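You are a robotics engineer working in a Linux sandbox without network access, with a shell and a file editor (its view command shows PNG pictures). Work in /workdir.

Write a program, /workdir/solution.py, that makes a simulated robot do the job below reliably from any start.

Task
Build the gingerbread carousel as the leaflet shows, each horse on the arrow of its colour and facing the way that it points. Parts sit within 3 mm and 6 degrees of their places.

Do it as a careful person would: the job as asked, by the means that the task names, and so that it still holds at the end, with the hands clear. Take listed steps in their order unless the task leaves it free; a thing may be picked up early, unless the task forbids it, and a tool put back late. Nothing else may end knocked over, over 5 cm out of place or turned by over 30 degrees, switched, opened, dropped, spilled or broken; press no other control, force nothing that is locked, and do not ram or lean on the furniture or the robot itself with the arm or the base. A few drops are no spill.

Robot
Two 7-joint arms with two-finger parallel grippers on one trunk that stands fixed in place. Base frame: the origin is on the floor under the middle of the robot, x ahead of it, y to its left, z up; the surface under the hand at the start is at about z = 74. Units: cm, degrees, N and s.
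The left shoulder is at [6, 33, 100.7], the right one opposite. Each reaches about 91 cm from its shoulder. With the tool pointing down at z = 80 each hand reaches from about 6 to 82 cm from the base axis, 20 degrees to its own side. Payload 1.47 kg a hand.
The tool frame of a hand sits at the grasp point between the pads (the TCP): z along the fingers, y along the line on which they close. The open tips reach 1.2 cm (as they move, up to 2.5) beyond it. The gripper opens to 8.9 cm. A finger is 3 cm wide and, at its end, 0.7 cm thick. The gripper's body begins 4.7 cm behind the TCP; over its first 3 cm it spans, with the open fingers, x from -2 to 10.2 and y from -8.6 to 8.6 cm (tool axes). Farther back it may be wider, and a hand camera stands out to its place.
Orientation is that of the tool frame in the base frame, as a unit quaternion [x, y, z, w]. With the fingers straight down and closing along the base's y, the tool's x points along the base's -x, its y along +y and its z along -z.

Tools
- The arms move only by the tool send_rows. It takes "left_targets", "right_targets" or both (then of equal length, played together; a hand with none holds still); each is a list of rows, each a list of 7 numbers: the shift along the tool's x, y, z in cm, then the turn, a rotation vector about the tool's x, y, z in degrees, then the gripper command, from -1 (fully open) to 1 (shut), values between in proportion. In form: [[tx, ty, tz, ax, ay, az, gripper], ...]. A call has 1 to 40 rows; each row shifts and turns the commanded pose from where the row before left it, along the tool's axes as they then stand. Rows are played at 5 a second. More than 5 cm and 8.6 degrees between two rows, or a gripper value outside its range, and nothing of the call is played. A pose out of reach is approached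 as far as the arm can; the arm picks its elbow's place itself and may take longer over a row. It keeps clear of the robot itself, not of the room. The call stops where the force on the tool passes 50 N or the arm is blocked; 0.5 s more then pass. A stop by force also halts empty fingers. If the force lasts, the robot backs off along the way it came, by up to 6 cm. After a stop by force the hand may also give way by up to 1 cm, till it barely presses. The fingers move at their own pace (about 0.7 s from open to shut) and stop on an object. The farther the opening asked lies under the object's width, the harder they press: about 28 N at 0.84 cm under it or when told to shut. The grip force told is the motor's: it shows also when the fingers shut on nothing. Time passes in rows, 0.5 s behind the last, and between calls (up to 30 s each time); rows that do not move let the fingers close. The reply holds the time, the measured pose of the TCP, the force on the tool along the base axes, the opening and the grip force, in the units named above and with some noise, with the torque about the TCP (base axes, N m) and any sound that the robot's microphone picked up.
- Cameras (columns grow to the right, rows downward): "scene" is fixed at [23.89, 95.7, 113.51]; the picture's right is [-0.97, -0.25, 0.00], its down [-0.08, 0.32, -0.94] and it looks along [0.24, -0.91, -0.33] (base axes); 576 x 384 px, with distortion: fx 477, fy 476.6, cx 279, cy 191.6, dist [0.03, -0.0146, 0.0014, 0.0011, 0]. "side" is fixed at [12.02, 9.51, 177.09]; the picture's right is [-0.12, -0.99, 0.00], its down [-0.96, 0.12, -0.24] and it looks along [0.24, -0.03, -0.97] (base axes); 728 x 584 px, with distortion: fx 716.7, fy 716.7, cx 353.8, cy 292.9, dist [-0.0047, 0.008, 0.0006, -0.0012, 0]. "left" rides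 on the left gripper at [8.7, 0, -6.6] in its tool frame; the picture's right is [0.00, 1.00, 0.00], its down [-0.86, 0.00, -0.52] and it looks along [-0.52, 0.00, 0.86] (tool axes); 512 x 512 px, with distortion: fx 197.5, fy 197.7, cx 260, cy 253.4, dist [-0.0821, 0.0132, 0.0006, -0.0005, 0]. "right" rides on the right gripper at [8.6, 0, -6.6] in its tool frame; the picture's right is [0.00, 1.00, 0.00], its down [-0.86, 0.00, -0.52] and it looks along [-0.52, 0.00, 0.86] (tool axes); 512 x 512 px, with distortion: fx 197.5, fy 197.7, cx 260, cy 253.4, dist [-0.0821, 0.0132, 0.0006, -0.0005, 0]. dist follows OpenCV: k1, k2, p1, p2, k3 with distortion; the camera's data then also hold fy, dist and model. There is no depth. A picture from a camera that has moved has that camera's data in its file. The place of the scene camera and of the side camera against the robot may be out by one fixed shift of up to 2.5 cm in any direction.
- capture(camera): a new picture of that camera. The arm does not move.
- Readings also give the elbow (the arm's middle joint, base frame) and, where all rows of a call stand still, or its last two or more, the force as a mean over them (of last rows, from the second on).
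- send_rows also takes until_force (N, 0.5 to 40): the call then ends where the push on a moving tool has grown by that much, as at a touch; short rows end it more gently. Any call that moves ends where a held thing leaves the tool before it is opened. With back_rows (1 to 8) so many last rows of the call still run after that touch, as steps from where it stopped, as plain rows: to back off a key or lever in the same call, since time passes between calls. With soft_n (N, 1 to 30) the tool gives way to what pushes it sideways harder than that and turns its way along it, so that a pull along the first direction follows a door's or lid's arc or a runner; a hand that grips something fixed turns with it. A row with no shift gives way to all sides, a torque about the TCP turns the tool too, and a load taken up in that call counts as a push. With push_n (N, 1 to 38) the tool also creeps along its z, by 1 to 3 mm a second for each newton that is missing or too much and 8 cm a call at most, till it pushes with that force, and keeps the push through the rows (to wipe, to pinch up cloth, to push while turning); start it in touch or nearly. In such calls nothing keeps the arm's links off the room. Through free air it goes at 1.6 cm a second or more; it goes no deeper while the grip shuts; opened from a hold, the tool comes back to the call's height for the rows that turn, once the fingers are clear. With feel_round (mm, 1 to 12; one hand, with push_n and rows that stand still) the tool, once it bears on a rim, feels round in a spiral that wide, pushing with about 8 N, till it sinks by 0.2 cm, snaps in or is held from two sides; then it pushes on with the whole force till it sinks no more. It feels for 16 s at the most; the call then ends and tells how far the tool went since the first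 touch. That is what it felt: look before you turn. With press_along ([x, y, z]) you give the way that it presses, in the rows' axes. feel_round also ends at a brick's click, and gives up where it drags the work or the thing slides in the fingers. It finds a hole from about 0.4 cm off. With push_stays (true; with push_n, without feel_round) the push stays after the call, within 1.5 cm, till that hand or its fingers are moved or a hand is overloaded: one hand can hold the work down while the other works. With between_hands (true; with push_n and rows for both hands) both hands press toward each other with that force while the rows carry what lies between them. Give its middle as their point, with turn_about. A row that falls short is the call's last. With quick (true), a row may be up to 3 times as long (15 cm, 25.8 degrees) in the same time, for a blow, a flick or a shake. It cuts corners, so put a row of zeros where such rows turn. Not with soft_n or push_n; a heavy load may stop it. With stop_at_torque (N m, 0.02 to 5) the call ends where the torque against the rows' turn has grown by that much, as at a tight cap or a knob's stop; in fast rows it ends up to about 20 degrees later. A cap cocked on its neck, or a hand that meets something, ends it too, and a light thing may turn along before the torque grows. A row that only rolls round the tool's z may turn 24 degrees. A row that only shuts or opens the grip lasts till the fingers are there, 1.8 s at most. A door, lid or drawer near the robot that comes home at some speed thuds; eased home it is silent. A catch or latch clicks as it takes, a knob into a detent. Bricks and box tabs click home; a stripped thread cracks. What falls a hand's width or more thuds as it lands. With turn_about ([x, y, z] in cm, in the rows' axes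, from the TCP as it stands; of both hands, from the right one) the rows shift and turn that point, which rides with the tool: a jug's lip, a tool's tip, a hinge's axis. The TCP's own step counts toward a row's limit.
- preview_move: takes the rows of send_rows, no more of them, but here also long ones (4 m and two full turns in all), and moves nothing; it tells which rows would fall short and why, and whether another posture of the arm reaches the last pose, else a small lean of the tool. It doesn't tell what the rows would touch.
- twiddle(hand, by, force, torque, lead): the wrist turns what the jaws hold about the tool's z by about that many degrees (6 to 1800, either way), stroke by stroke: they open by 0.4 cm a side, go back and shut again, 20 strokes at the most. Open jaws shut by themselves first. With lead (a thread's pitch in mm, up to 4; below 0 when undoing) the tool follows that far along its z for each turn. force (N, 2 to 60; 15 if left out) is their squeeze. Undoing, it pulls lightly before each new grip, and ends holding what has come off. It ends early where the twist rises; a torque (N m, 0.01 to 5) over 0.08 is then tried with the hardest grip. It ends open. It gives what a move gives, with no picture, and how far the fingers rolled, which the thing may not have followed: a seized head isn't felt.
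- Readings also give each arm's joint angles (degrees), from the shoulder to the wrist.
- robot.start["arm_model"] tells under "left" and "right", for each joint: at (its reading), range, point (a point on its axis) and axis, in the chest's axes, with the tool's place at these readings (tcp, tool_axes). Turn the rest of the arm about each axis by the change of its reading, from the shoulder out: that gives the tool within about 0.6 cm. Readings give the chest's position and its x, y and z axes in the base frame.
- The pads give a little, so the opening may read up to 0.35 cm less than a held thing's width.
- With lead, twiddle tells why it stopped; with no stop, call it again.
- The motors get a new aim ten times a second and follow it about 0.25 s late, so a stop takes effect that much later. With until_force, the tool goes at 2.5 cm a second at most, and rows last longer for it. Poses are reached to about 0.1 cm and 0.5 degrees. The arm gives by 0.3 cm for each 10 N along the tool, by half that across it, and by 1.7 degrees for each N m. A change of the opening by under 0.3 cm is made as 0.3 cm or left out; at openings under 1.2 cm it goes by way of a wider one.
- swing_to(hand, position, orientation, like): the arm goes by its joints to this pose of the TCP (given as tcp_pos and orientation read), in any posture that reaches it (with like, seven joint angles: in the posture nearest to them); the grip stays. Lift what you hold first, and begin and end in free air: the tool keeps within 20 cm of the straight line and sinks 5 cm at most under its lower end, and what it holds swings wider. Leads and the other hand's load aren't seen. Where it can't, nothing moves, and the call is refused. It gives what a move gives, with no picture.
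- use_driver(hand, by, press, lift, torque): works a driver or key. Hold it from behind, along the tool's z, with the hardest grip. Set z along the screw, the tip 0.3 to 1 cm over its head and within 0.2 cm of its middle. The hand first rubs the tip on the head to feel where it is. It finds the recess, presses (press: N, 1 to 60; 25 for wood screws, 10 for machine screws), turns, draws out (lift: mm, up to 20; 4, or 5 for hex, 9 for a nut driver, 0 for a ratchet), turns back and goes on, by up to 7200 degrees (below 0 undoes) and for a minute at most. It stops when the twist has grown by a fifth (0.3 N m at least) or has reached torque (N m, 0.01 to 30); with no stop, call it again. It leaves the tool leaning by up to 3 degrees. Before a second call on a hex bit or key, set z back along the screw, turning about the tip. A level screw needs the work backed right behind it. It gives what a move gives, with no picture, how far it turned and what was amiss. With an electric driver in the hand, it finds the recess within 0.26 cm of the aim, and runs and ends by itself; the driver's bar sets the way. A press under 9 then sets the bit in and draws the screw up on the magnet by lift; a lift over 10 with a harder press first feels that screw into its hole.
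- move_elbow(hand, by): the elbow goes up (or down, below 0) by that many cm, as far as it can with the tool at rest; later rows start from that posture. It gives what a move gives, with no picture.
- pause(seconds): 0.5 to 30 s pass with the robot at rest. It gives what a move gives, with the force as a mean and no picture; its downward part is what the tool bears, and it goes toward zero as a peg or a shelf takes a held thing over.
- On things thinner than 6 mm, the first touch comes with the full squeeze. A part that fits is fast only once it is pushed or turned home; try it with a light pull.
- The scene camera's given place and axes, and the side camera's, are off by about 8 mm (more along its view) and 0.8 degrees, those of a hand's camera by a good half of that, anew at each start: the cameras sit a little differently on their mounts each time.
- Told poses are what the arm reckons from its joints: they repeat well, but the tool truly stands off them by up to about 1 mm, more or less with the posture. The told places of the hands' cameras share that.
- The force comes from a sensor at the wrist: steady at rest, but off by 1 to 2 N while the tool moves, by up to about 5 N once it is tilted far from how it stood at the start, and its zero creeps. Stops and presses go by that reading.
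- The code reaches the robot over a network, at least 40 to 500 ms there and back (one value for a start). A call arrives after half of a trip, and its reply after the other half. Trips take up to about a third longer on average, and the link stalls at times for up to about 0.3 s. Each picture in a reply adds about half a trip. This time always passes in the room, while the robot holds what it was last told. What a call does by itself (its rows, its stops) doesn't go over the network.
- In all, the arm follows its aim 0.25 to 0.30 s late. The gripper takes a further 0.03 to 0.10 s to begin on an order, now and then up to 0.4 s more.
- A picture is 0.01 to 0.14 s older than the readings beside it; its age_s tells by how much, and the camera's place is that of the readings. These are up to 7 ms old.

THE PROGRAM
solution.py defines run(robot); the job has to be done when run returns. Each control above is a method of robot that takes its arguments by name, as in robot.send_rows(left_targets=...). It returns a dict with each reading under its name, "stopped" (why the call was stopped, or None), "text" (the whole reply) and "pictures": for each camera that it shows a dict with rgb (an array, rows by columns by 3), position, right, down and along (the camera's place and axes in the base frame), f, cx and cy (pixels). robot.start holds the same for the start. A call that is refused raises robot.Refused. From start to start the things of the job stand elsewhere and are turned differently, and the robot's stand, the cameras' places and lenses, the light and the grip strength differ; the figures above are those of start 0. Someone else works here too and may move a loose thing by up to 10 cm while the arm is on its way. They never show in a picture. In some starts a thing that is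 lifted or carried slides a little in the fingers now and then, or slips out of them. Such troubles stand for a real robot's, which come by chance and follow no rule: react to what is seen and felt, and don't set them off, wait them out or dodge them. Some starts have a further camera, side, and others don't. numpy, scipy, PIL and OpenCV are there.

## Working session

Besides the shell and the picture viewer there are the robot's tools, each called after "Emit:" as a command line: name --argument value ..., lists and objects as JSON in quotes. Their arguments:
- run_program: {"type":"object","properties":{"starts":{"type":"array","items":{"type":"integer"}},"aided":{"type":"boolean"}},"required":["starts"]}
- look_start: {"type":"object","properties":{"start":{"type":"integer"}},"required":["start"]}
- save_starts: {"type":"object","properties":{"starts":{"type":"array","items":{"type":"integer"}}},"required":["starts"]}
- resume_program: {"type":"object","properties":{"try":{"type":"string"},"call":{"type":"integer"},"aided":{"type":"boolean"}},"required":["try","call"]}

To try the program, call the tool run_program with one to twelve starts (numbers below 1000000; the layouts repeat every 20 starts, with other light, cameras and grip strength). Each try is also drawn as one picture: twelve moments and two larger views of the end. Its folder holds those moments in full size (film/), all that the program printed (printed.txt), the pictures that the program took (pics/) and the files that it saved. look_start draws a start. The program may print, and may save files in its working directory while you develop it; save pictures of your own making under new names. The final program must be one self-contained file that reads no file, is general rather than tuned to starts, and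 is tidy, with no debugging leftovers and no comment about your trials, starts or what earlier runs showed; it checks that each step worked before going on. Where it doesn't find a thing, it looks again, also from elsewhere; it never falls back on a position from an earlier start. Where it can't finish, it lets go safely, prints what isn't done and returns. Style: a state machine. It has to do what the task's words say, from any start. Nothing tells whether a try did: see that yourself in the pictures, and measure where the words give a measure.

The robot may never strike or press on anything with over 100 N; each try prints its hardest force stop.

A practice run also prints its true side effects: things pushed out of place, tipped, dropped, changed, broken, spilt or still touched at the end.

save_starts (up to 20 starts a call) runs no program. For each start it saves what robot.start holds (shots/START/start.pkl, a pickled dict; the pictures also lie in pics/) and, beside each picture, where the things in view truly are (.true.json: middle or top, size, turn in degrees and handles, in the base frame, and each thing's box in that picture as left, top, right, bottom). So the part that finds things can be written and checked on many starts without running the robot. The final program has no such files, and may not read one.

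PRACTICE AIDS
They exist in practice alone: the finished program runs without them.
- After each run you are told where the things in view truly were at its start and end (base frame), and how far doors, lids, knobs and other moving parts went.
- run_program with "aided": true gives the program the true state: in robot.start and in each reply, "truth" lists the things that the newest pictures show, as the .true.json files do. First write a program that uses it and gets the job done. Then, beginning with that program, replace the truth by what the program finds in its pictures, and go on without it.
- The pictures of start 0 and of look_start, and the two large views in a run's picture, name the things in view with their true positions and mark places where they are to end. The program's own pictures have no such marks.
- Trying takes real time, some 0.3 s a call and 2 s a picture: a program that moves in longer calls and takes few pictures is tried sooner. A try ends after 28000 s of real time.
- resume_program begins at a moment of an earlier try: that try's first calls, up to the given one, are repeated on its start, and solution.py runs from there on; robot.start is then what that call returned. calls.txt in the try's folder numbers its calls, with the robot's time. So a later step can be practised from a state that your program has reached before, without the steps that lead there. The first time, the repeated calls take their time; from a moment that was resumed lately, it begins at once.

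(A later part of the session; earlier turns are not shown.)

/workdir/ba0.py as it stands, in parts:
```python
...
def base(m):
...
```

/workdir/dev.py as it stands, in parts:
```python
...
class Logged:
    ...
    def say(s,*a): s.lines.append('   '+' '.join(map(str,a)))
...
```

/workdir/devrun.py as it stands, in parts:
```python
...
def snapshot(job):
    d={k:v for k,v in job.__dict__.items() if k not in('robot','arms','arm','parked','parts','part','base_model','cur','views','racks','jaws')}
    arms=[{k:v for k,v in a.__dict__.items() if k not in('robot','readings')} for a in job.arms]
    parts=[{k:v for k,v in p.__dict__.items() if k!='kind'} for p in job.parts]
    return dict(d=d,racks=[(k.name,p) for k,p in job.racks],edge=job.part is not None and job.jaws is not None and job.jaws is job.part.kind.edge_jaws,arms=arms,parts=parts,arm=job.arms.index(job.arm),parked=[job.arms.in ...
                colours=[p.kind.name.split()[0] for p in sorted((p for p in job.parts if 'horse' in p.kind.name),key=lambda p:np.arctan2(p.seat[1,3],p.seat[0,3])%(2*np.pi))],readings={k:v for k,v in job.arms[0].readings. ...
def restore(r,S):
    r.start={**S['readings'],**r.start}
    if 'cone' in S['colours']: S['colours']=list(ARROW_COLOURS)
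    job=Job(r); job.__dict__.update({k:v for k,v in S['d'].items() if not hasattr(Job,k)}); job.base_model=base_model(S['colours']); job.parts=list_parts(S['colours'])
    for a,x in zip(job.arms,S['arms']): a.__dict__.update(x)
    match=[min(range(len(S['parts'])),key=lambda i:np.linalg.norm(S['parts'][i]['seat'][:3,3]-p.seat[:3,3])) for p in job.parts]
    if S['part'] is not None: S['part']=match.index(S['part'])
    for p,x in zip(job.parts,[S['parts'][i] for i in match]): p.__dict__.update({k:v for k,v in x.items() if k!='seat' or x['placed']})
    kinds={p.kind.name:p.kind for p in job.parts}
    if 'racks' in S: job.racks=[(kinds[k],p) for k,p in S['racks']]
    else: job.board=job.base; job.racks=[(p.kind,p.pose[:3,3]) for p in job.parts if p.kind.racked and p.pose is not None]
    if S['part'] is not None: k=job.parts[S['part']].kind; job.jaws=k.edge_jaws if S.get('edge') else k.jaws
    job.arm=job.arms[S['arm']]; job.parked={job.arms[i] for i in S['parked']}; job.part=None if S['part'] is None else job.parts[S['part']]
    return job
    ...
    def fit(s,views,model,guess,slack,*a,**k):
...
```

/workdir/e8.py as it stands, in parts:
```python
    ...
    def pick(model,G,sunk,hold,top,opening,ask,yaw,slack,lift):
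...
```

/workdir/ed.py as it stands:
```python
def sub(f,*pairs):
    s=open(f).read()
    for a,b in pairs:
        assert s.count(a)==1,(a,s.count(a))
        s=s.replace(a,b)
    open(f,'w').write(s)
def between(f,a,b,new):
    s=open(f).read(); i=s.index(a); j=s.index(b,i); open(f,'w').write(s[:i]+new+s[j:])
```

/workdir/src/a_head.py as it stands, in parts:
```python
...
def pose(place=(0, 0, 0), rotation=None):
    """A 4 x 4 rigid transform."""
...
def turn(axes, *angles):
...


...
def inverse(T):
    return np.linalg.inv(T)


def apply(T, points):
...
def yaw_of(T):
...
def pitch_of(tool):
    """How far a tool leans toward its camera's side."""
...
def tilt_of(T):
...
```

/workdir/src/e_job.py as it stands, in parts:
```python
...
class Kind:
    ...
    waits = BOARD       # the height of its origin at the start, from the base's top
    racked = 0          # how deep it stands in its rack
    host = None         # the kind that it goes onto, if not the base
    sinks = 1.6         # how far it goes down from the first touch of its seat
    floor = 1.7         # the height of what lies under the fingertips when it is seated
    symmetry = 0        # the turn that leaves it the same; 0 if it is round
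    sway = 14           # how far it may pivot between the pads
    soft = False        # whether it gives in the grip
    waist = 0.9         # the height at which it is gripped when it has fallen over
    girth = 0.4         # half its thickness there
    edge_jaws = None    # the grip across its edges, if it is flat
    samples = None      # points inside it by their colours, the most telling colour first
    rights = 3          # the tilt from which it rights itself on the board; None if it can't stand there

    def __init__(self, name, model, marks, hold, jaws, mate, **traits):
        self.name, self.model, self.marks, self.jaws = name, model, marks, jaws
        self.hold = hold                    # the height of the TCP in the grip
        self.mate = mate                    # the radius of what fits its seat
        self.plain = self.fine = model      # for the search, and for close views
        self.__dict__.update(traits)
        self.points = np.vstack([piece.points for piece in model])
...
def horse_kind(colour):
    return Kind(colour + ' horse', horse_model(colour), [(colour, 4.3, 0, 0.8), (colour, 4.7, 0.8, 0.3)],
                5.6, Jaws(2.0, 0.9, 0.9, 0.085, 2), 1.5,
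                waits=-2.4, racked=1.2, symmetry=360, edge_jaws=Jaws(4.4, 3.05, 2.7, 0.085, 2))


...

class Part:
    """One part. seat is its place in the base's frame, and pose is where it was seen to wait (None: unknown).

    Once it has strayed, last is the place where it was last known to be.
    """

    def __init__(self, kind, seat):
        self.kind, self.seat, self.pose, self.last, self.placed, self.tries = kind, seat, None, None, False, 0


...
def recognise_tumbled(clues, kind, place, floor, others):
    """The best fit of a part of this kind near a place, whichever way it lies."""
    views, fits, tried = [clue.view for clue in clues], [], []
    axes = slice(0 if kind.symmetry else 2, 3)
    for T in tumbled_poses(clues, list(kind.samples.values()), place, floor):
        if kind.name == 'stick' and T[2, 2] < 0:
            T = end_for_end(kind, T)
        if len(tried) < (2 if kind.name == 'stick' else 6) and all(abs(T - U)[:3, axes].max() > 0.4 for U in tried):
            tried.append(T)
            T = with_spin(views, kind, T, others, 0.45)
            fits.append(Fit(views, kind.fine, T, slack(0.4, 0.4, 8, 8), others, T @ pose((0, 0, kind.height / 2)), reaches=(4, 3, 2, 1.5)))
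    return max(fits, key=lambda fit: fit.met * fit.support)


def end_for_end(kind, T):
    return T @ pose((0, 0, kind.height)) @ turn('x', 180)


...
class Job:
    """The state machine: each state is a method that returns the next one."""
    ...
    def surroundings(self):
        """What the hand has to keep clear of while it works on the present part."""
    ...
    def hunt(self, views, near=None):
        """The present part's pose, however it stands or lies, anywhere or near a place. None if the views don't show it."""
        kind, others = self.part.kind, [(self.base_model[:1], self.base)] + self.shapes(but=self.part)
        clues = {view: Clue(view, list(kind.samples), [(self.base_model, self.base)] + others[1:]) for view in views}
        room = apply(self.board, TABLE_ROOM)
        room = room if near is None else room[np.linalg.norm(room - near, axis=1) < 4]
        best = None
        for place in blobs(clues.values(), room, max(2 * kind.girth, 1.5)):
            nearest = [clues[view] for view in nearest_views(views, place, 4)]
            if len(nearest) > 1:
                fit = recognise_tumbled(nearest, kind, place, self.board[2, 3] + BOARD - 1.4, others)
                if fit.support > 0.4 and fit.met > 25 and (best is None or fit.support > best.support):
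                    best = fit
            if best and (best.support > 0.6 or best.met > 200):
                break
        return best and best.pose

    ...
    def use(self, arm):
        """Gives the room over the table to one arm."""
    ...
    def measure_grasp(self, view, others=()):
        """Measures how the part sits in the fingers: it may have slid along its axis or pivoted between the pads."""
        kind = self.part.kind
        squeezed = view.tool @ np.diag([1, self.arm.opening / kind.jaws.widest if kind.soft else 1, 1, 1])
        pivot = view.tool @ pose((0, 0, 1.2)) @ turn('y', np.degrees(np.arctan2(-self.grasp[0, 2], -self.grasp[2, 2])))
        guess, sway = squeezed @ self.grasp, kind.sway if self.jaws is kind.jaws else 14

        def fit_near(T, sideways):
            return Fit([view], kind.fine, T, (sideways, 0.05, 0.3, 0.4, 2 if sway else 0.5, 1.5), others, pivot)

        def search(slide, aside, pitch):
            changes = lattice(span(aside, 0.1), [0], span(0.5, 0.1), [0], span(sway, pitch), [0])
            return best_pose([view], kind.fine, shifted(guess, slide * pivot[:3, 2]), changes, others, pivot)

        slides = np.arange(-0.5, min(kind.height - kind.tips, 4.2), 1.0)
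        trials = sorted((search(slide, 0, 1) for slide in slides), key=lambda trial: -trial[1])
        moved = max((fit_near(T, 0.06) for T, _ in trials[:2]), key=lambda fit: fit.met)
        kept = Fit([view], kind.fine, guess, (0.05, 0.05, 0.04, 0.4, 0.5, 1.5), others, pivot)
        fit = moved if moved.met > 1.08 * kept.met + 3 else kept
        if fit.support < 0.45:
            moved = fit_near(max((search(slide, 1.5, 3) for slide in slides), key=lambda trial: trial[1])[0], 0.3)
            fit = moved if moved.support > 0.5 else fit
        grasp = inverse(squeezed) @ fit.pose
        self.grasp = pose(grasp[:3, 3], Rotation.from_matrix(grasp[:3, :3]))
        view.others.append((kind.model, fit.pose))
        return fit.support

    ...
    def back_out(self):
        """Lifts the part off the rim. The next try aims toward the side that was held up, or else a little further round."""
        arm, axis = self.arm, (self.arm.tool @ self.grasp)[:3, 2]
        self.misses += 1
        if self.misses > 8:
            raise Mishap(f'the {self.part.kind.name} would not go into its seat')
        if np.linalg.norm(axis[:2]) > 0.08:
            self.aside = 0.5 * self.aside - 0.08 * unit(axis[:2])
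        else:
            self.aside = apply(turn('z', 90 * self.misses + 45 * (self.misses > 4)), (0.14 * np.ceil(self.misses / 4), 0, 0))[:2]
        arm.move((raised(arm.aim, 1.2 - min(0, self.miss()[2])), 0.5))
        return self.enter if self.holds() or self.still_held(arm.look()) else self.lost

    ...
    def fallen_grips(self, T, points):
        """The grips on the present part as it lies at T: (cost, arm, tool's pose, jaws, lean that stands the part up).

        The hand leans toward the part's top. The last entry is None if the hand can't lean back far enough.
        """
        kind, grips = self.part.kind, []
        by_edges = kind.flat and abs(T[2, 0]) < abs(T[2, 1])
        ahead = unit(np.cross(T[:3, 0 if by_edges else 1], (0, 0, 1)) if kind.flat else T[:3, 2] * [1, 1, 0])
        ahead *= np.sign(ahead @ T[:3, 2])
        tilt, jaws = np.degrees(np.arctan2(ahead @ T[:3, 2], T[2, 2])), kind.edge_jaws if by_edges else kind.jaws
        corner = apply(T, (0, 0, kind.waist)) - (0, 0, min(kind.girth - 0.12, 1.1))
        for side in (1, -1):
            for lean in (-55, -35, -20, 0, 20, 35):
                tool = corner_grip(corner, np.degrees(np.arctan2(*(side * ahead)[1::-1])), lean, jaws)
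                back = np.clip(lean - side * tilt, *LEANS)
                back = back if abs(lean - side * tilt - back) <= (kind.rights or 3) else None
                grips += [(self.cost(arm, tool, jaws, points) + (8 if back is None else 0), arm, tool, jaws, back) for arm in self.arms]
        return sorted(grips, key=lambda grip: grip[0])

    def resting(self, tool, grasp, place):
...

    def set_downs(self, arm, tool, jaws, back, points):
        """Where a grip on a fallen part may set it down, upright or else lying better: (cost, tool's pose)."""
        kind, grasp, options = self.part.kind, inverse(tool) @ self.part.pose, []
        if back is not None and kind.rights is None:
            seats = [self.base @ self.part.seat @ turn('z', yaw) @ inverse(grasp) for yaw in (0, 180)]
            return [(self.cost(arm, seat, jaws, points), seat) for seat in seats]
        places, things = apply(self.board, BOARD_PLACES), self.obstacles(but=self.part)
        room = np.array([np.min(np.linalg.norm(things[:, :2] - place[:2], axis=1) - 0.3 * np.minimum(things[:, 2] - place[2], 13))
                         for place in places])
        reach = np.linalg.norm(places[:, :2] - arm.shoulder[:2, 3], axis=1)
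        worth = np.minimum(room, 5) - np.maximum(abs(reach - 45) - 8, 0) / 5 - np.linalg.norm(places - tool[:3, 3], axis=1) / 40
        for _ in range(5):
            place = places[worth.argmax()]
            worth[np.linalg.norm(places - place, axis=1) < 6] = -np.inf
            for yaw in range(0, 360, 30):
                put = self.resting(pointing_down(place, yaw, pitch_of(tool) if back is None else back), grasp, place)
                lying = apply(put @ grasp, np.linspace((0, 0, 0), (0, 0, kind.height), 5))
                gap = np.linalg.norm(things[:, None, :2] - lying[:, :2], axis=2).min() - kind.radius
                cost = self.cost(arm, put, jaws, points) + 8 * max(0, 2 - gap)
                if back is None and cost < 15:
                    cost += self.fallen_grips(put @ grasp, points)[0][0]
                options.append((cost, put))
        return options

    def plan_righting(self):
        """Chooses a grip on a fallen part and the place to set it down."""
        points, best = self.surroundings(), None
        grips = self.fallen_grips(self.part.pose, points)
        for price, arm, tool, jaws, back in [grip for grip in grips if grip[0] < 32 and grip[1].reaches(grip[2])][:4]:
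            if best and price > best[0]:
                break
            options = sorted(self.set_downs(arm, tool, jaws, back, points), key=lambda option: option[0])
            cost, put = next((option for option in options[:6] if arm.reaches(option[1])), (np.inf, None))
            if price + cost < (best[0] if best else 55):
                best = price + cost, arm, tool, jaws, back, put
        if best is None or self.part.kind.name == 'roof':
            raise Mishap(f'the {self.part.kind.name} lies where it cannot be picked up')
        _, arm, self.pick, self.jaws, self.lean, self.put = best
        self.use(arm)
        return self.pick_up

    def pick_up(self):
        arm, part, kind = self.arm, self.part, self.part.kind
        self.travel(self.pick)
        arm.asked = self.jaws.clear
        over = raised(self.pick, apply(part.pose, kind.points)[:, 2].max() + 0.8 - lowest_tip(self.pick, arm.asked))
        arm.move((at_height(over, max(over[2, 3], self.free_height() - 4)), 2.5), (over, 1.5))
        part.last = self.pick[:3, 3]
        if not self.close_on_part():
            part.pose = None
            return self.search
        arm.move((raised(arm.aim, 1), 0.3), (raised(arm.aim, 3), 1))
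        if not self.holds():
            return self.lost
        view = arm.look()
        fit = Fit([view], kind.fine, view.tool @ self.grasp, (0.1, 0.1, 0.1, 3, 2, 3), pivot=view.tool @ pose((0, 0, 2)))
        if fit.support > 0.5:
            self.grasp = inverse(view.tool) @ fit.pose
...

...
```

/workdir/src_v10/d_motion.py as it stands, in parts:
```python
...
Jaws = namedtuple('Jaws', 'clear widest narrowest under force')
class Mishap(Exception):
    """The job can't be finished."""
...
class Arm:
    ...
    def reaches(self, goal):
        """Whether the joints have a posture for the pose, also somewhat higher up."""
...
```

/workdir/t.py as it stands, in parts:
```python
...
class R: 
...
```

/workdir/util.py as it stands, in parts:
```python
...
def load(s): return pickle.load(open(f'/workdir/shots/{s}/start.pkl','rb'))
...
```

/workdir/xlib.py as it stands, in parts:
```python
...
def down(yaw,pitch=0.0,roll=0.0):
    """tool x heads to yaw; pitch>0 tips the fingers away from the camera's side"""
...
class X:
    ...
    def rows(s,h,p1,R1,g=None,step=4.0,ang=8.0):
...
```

```bash
cd /workdir && python - <<'E'
from ed import *
sub('src/e_job.py',
("""    waist = 0.9         # the height at which it is gripped when it has fallen over
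    girth = 0.4         # half its thickness there
    edge_jaws = None    # the grip across its edges, if it is flat
""","""    waist = 0.9         # the height at which it is gripped when it has fallen over
    girth = 0.4         # half its thickness there
    edge_jaws = None    # the grip across its edges there, if it is flat
    foot_jaws = None    # a better grip across its foot, for when it lies flat
"""),
("""                waits=-2.4, racked=1.2, symmetry=360, edge_jaws=Jaws(4.4, 3.05, 2.7, 0.085, 2))""",
 """                waits=-2.4, racked=1.2, symmetry=360, waist=3.7,
                edge_jaws=Jaws(6.4, 5.15, 4.5, 0.085, 2), foot_jaws=Jaws(6.4, 3.05, 2.7, 0.085, 2))"""),
("""def end_for_end(kind, T):
    return T @ pose((0, 0, kind.height)) @ turn('x', 180)
""","""def end_for_end(T):
    \"\"\"The pose in which a stick looks the same with its ends swapped.\"\"\"
    return T @ pose((0, 0, 11.6)) @ turn('x', 180) @ turn('z', -28)
"""),
("T = end_for_end(kind, T)","T = end_for_end(T)"),
("if fit.support > 0.4 and fit.met > 25 and","if fit.support > 0.4 and fit.met > max(25, 10 * kind.height) and"),
("slides = np.arange(-0.5, min(kind.height - kind.tips, 4.2), 1.0)","slides = np.arange(-0.5 if self.part.last is None else -1.5, min(kind.height - kind.tips, 4.2), 1.0)"),
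("""        if self.misses > 8:
            raise Mishap(f'the {self.part.kind.name} would""","""        if self.misses > 12:
            raise Mishap(f'the {self.part.kind.name} would"""),
("apply(turn('z', 90 * self.misses + 45 * (self.misses > 4)), (0.14 * np.ceil(self.misses / 4), 0, 0))[:2]",
 "apply(turn('z', 137.5 * self.misses), (0.11 + 0.012 * self.misses, 0, 0))[:2]"),
("""        tilt, jaws = np.degrees(np.arctan2(ahead @ T[:3, 2], T[2, 2])), kind.edge_jaws if by_edges else kind.jaws
        corner = apply(T, (0, 0, kind.waist)) - (0, 0, min(kind.girth - 0.12, 1.1))
""","""        tilt = np.degrees(np.arctan2(ahead @ T[:3, 2], T[2, 2]))
        waist, jaws = kind.waist, kind.edge_jaws if by_edges else kind.jaws
        if by_edges and kind.foot_jaws and tilt > 70:
            waist, jaws = 0.7, kind.foot_jaws
        corner = apply(T, (0, 0, waist)) - (0, 0, min(kind.girth - 0.12 + 0.8 * abs(T[2, 2]), 1.1))
"""),
("""        \"\"\"The grips on the present part as it lies at T: (cost, arm, tool's pose, jaws, lean that stands the part up).

        The hand leans toward the part's top. The last entry is None if the hand can't lean back far enough.
        \"\"\"
""","""        \"\"\"The grips on the present part as it lies at T, cheapest first.\"\"\"
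"""),
("""                grips += [(self.cost(arm, tool, jaws, points) + (8 if back is None else 0), arm, tool, jaws, back) for arm in self.arms]
        return sorted(grips, key=lambda grip: grip[0])
""","""                grips += [Grip(self.cost(arm, tool, jaws, points) + 8 * (back is None), arm, T, tool, jaws, back) for arm in self.arms]
        return sorted(grips, key=lambda grip: grip.cost)
"""),
("""    def set_downs(self, arm, tool, jaws, back, points):
        \"\"\"Where a grip on a fallen part may set it down, upright or else lying better: (cost, tool's pose).\"\"\"
        kind, grasp, options = self.part.kind, inverse(tool) @ self.part.pose, []
""","""    def set_downs(self, grip, points):
        \"\"\"Where a grip on a fallen part may set it down, upright or else lying better: (cost, tool's pose).\"\"\"
        _, arm, T, tool, jaws, back = grip
        kind, grasp, options = self.part.kind, inverse(tool) @ T, []
"""),
("cost += self.fallen_grips(put @ grasp, points)[0][0]","cost += self.fallen_grips(put @ grasp, points)[0].cost"),
("""class Part:
""","""# A grip on a part that lies at pose. back is the hand's lean that stands the part up, or None if it can't lean so far.
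Grip = namedtuple('Grip', 'cost arm pose tool jaws back')


class Part:
"""))
between('src/e_job.py','    def plan_righting','    def pick_up','''    def plan_righting(self):
        """Chooses a grip on a fallen part and the place to set it down."""
        part, points, best, least = self.part, self.surroundings(), None, 55
        grips = self.fallen_grips(part.pose, points)
        if part.kind.name == 'stick' and tilt_of(part.pose) > 70:
            grips = sorted(grips + self.fallen_grips(end_for_end(part.pose), points), key=lambda grip: grip.cost)
        for grip in [grip for grip in grips if grip.cost < 32 and grip.arm.reaches(grip.tool)][:5]:
            if grip.cost < least:
                options = sorted(self.set_downs(grip, points), key=lambda option: option[0])
                cost, put = next((option for option in options[:6] if grip.arm.reaches(option[1])), (np.inf, None))
                if grip.cost + cost < least:
                    best, least, self.put = grip, grip.cost + cost, put
        if best is None or part.kind.name == 'roof':
            raise Mishap(f'the {part.kind.name} lies where it cannot be picked up')
        _, arm, part.pose, self.pick, self.jaws, self.lean = best
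        self.use(arm)
        return self.pick_up

''')
E
sed -i "s/edge=job.part is not None and job.jaws is not None and job.jaws is job.part.kind.edge_jaws/edge=job.part is not None and job.jaws is not None and next((n for n in('edge_jaws','foot_jaws') if job.jaws is getattr(job.part.kind,n)),None)/; s/job.jaws=k.edge_jaws if S.get('edge') else k.jaws/job.jaws=getattr(k,S['edge']) if isinstance(S.get('edge'),str) else k.jaws/" devrun.py
cat > t3.py <<'E'
from t import *
class Q: pass
def plan(run_,n):
    S=pickle.load(open(f'runs/{run_}/states.pkl','rb'))[n,'plan_righting']; r=R(); r.start=dict(R.start); job=restore(r,S); job.use=lambda arm:setattr(job,'arm',arm)
    t=time.time(); T=job.part.pose; pts=job.surroundings()
    print(run_,n,job.part.kind.name,apply(T,(0,0,3)).round(1),T[:3,2].round(2),'base',job.base[:2,3].round(1))
    for g in [g for g in job.fallen_grips(T,pts) if g.back is not None][:3]: print('    ',f'{g.cost:.1f}',g.arm.side,round(yaw_of(g.tool)),round(pitch_of(g.tool)),round(g.back),g.arm.reaches(g.tool))
    try: job.plan_righting()
    except Mishap as e: print(e); return
    print('  ->',job.arm.side,job.pick[:3,3].round(1),f'y{yaw_of(job.pick):.0f} p{pitch_of(job.pick):.0f} put',job.put[:3,3].round(1),f'y{yaw_of(job.put):.0f} p{pitch_of(job.put):.0f}',job.lean,job.jaws.widest,f'{time.time()-t:.0f}s')
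for a in [(44,138),(45,138),(49,115),(49,145),(49,182),(50,144),(50,181),(50,211),(50,242),(50,289),(43,235)]: plan(f'033_start{a[0]}',a[1])
E
python t3.py; python -c "
import json;d=json.load(open('shots/4/pics/000_scene.true.json')) if 0 else None"; ls shots/4 shots/4/pics | head -12
```

```text
033_start44 138 blue horse [ 56.8 -13.5  79.5] [-0.    0.51  0.86] base [53.7  2.8]
     0.8 right 90 0 -31 True
     0.8 right 90 -20 -51 True
     0.8 right 90 20 -11 True
  -> left [ 56.8 -12.3  81.6] y-90 p-55 put [41.7 42.8 80.8] y30 p-24 -24.325300089638173 5.15 7s
033_start45 138 blue horse [49.6 -0.4 77.9] [0.07 0.75 0.66] base [48.4 10.4]
     21.0 left -89 -35 13 True
     21.2 left 91 35 -13 True
     23.0 right 91 35 -13 True
  -> left [49.6  0.2 80.1] y-89 p-35 put [37.8 51.1 80.6] y30 p13 13.441525068325419 5.15 3s
033_start49 115 pink horse [ 39.6 -13.4  75.9] [-0.15 -0.99  0.  ] base [41.8  1.8]
     38.4 right -98 35 -55 True
     41.4 left -98 35 -55 True
     88.7 right 82 -55 35 True
  -> left [ 39.9 -11.1  78.3] y82 p-20 put [49.6 16.8 78.5] y0 p-20 None 3.05 6s
033_start49 145 pink horse [46.7 17.1 75.9] [-1.    0.01  0.  ] base [41.8  1.8]
     3.9 right 180 35 -55 True
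     3.9 left 180 35 -55 True
     59.1 left 0 -55 35 True
  -> left [48.7 17.  78.4] y180 p35 put [48.5 19.  78.3] y-60 p-55 -54.999977466640544 3.05 2s
033_start49 182 pink horse [48.  15.5 75.9] [ 0.88 -0.47  0.  ] base [41.8  1.8]
     47.0 left -28 35 -55 True
     50.8 right -28 35 -55 True
     200.0 right 152 -55 35 True
  -> left [45.9 16.6 78.4] y-28 p-20 put [49.6 16.8 78.5] y180 p-20 None 3.05 5s
033_start50 144 blue horse [ 50.5 -16.4  77.7] [-0. -1.  0.] base [47.4  4. ]
     0.8 right 90 -55 35 True
     0.8 right -90 35 -55 True
     7.0 left -90 35 -55 False
  -> right [ 50.5 -15.1  80. ] y90 p-55 put [ 45.4 -18.5  78.5] y-0 p35 34.99999459469012 3.05 6s
033_start50 181 blue horse [ 40.3 -20.4  75.9] [-0.88 -0.48  0.  ] base [47.4  4. ]
     78.9 right 28 -55 35 True
     79.5 left 28 -55 35 True
     120.6 left -152 35 -55 True
  -> right [ 42.3 -19.3  78.4] y28 p20 put [ 45.1 -12.1  78.5] y-30 p20 None 3.05 5s
033_start50 211 blue horse [53.1 18.8 75.9] [ 0.86 -0.5   0.  ] base [47.4  4. ]
     40.5 left -30 35 -55 True
     45.1 right -30 35 -55 False
     201.9 right 150 -55 35 False
  -> left [50.9 20.1 78.4] y-30 p-35 put [35.  41.3 78.5] y90 p-35 None 3.05 7s
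033_start50 242 blue horse [36.4 44.1 75.9] [0.87 0.5  0.  ] base [47.4  4. ]
     0.5 left 30 35 -55 True
     10.5 left -150 -55 35 True
     12.7 right 30 35 -55 False
  -> left [34.7 43.  78.4] y30 p35 put [28.8 41.  78.3] y-60 p-55 -54.99997194593098 3.05 7s
033_start50 289 blue horse [30.5 37.7 75.9] [ 0.4  -0.92  0.  ] base [47.4  4. ]
     41.5 left -67 35 -55 True
     45.1 right -67 35 -55 True
     64.5 left 113 -55 35 True
  -> left [29.5 40.  78.4] y-67 p-35 put [35.  41.3 78.5] y90 p-35 None 3.05 13s
033_start43 235 stick [36.8 -0.9 75.1] [ 0.97 -0.    0.24] base [43.1 17.3]
     0.7 left 0 20 -55 True
     0.8 right 0 20 -55 True
     1.2 right 0 35 -41 True
  -> left [41.2 -0.9 78.5] y-0 p20 put [37.5 -0.8 83.5] y-60 p-55 -55.0 1.0 4s
shots/4:
pics
start.pkl

shots/4/pics:
000_left.json
000_left.png
000_left.true.json
000_right.json
000_right.png
000_right.true.json
000_scene.json
```

```bash
cd /workdir && python - <<'E'
from ed import *
sub('src/e_job.py',
("""                grips += [Grip(self.cost(arm, tool, jaws, points) + 8 * (back is None), arm, T, tool, jaws, back) for arm in self.arms]
""","""                extra = abs(lean) / 60 + (8 if back is None else abs(back) / 60)
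                grips += [Grip(self.cost(arm, tool, jaws, points) + extra, arm, T, tool, jaws, back) for arm in self.arms]
"""),
("""                if back is None and cost < 15:
                    cost += self.fallen_grips(put @ grasp, points)[0].cost
""","""                if back is None:
                    cost += 2 * self.fallen_grips(put @ grasp, points)[0].cost if cost < 15 else 20
"""))
E
cat > extra.py <<'E'
def hook(job,r):
    rng=np.random.default_rng(int(abs(r.start['right_tcp_pos'][0]*100)+abs(r.start['left_tcp_pos'][1]*1000))+SEED)
    victims={int(rng.choice([0,1,2,3,4,5,5,6,7,8,9,10])),int(rng.choice([11,12,13,14,15,16,17,17,18,18]))}
    carry=Job.carry; giveup=Job.give_up
    def patched(self):
        i=self.parts.index(self.part); arm=self.arm
        if i in victims:
            victims.discard(i)
            def send(rows,**g):
                del arm.send
                k=int(rng.integers(len(rows)//2,len(rows)-1)); j=rows[0][6]; rows=[list(x) for x in rows[:k]]
                tip=i!=11 and rng.random()<0.6; a=rng.uniform(0,6.28)
                if tip: rows+=[[0,0,0,7*np.cos(a),7*np.sin(a),0,j]]*3
                out=arm.send(rows+[[0]*6+[max(-1,j-0.2)]]*3+[[0]*6+[j]]*2); r.say('DROPPED',self.part.kind.name,k,'tip' if tip else '',(inverse(self.board)@arm.tool@self.grasp)[:3,3]); return out
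            arm.send=send
        return carry(self)
    patched.__name__='carry'; Job.carry=patched
    def give_up(self):
        if self.grasp is not None or self.part is None or self.part.placed: return giveup(self)
        r.say('SKIPPED',self.part.kind.name); p=self.part
        if 'horse' not in p.kind.name: return giveup(self)
        self.parts[self.parts.index(p)].placed=True; return self.choose
    Job.give_up=give_up
SEED=1
E
sh mk.sh; python t3.py | grep -e '->'
```

```text
  -> right [ 56.8 -13.2  81.7] y-90 p-20 put [ 50.3 -34.7  80.4] y-0 p11 10.674699910361827 5.15 6s
  -> left [49.6  0.2 80.1] y-89 p-35 put [37.8 51.1 80.6] y30 p13 13.441525068325419 5.15 3s
  -> left [ 39.9 -11.1  78.3] y82 p-20 put [49.6 16.8 78.5] y0 p-20 None 3.05 6s
  -> left [48.7 17.  78.4] y180 p35 put [48.5 19.  78.3] y-60 p-55 -54.999977466640544 3.05 3s
  -> left [45.9 16.6 78.4] y-28 p-20 put [49.6 16.8 78.5] y180 p-20 None 3.05 8s
  -> right [ 50.5 -15.1  80. ] y90 p-55 put [ 45.4 -18.5  78.5] y-0 p35 34.99999459469012 3.05 5s
  -> left [ 42.3 -19.3  78.4] y28 p20 put [44.2 20.3 78.5] y30 p20 None 3.05 5s
  -> left [50.9 20.1 78.4] y-30 p-35 put [35.  41.3 78.5] y90 p-35 None 3.05 10s
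  -> left [34.7 43.  78.4] y30 p35 put [28.8 41.  78.3] y-60 p-55 -54.99997194593098 3.05 5s
  -> left [29.6 39.8 78. ] y-67 p-0 put [33.5 42.6 78.1] y30 p-0 None 3.05 12s
  -> left [41.2 -0.9 78.5] y-0 p20 put [37.5 -0.8 83.5] y-60 p-55 -55.0 1.0 3s
```

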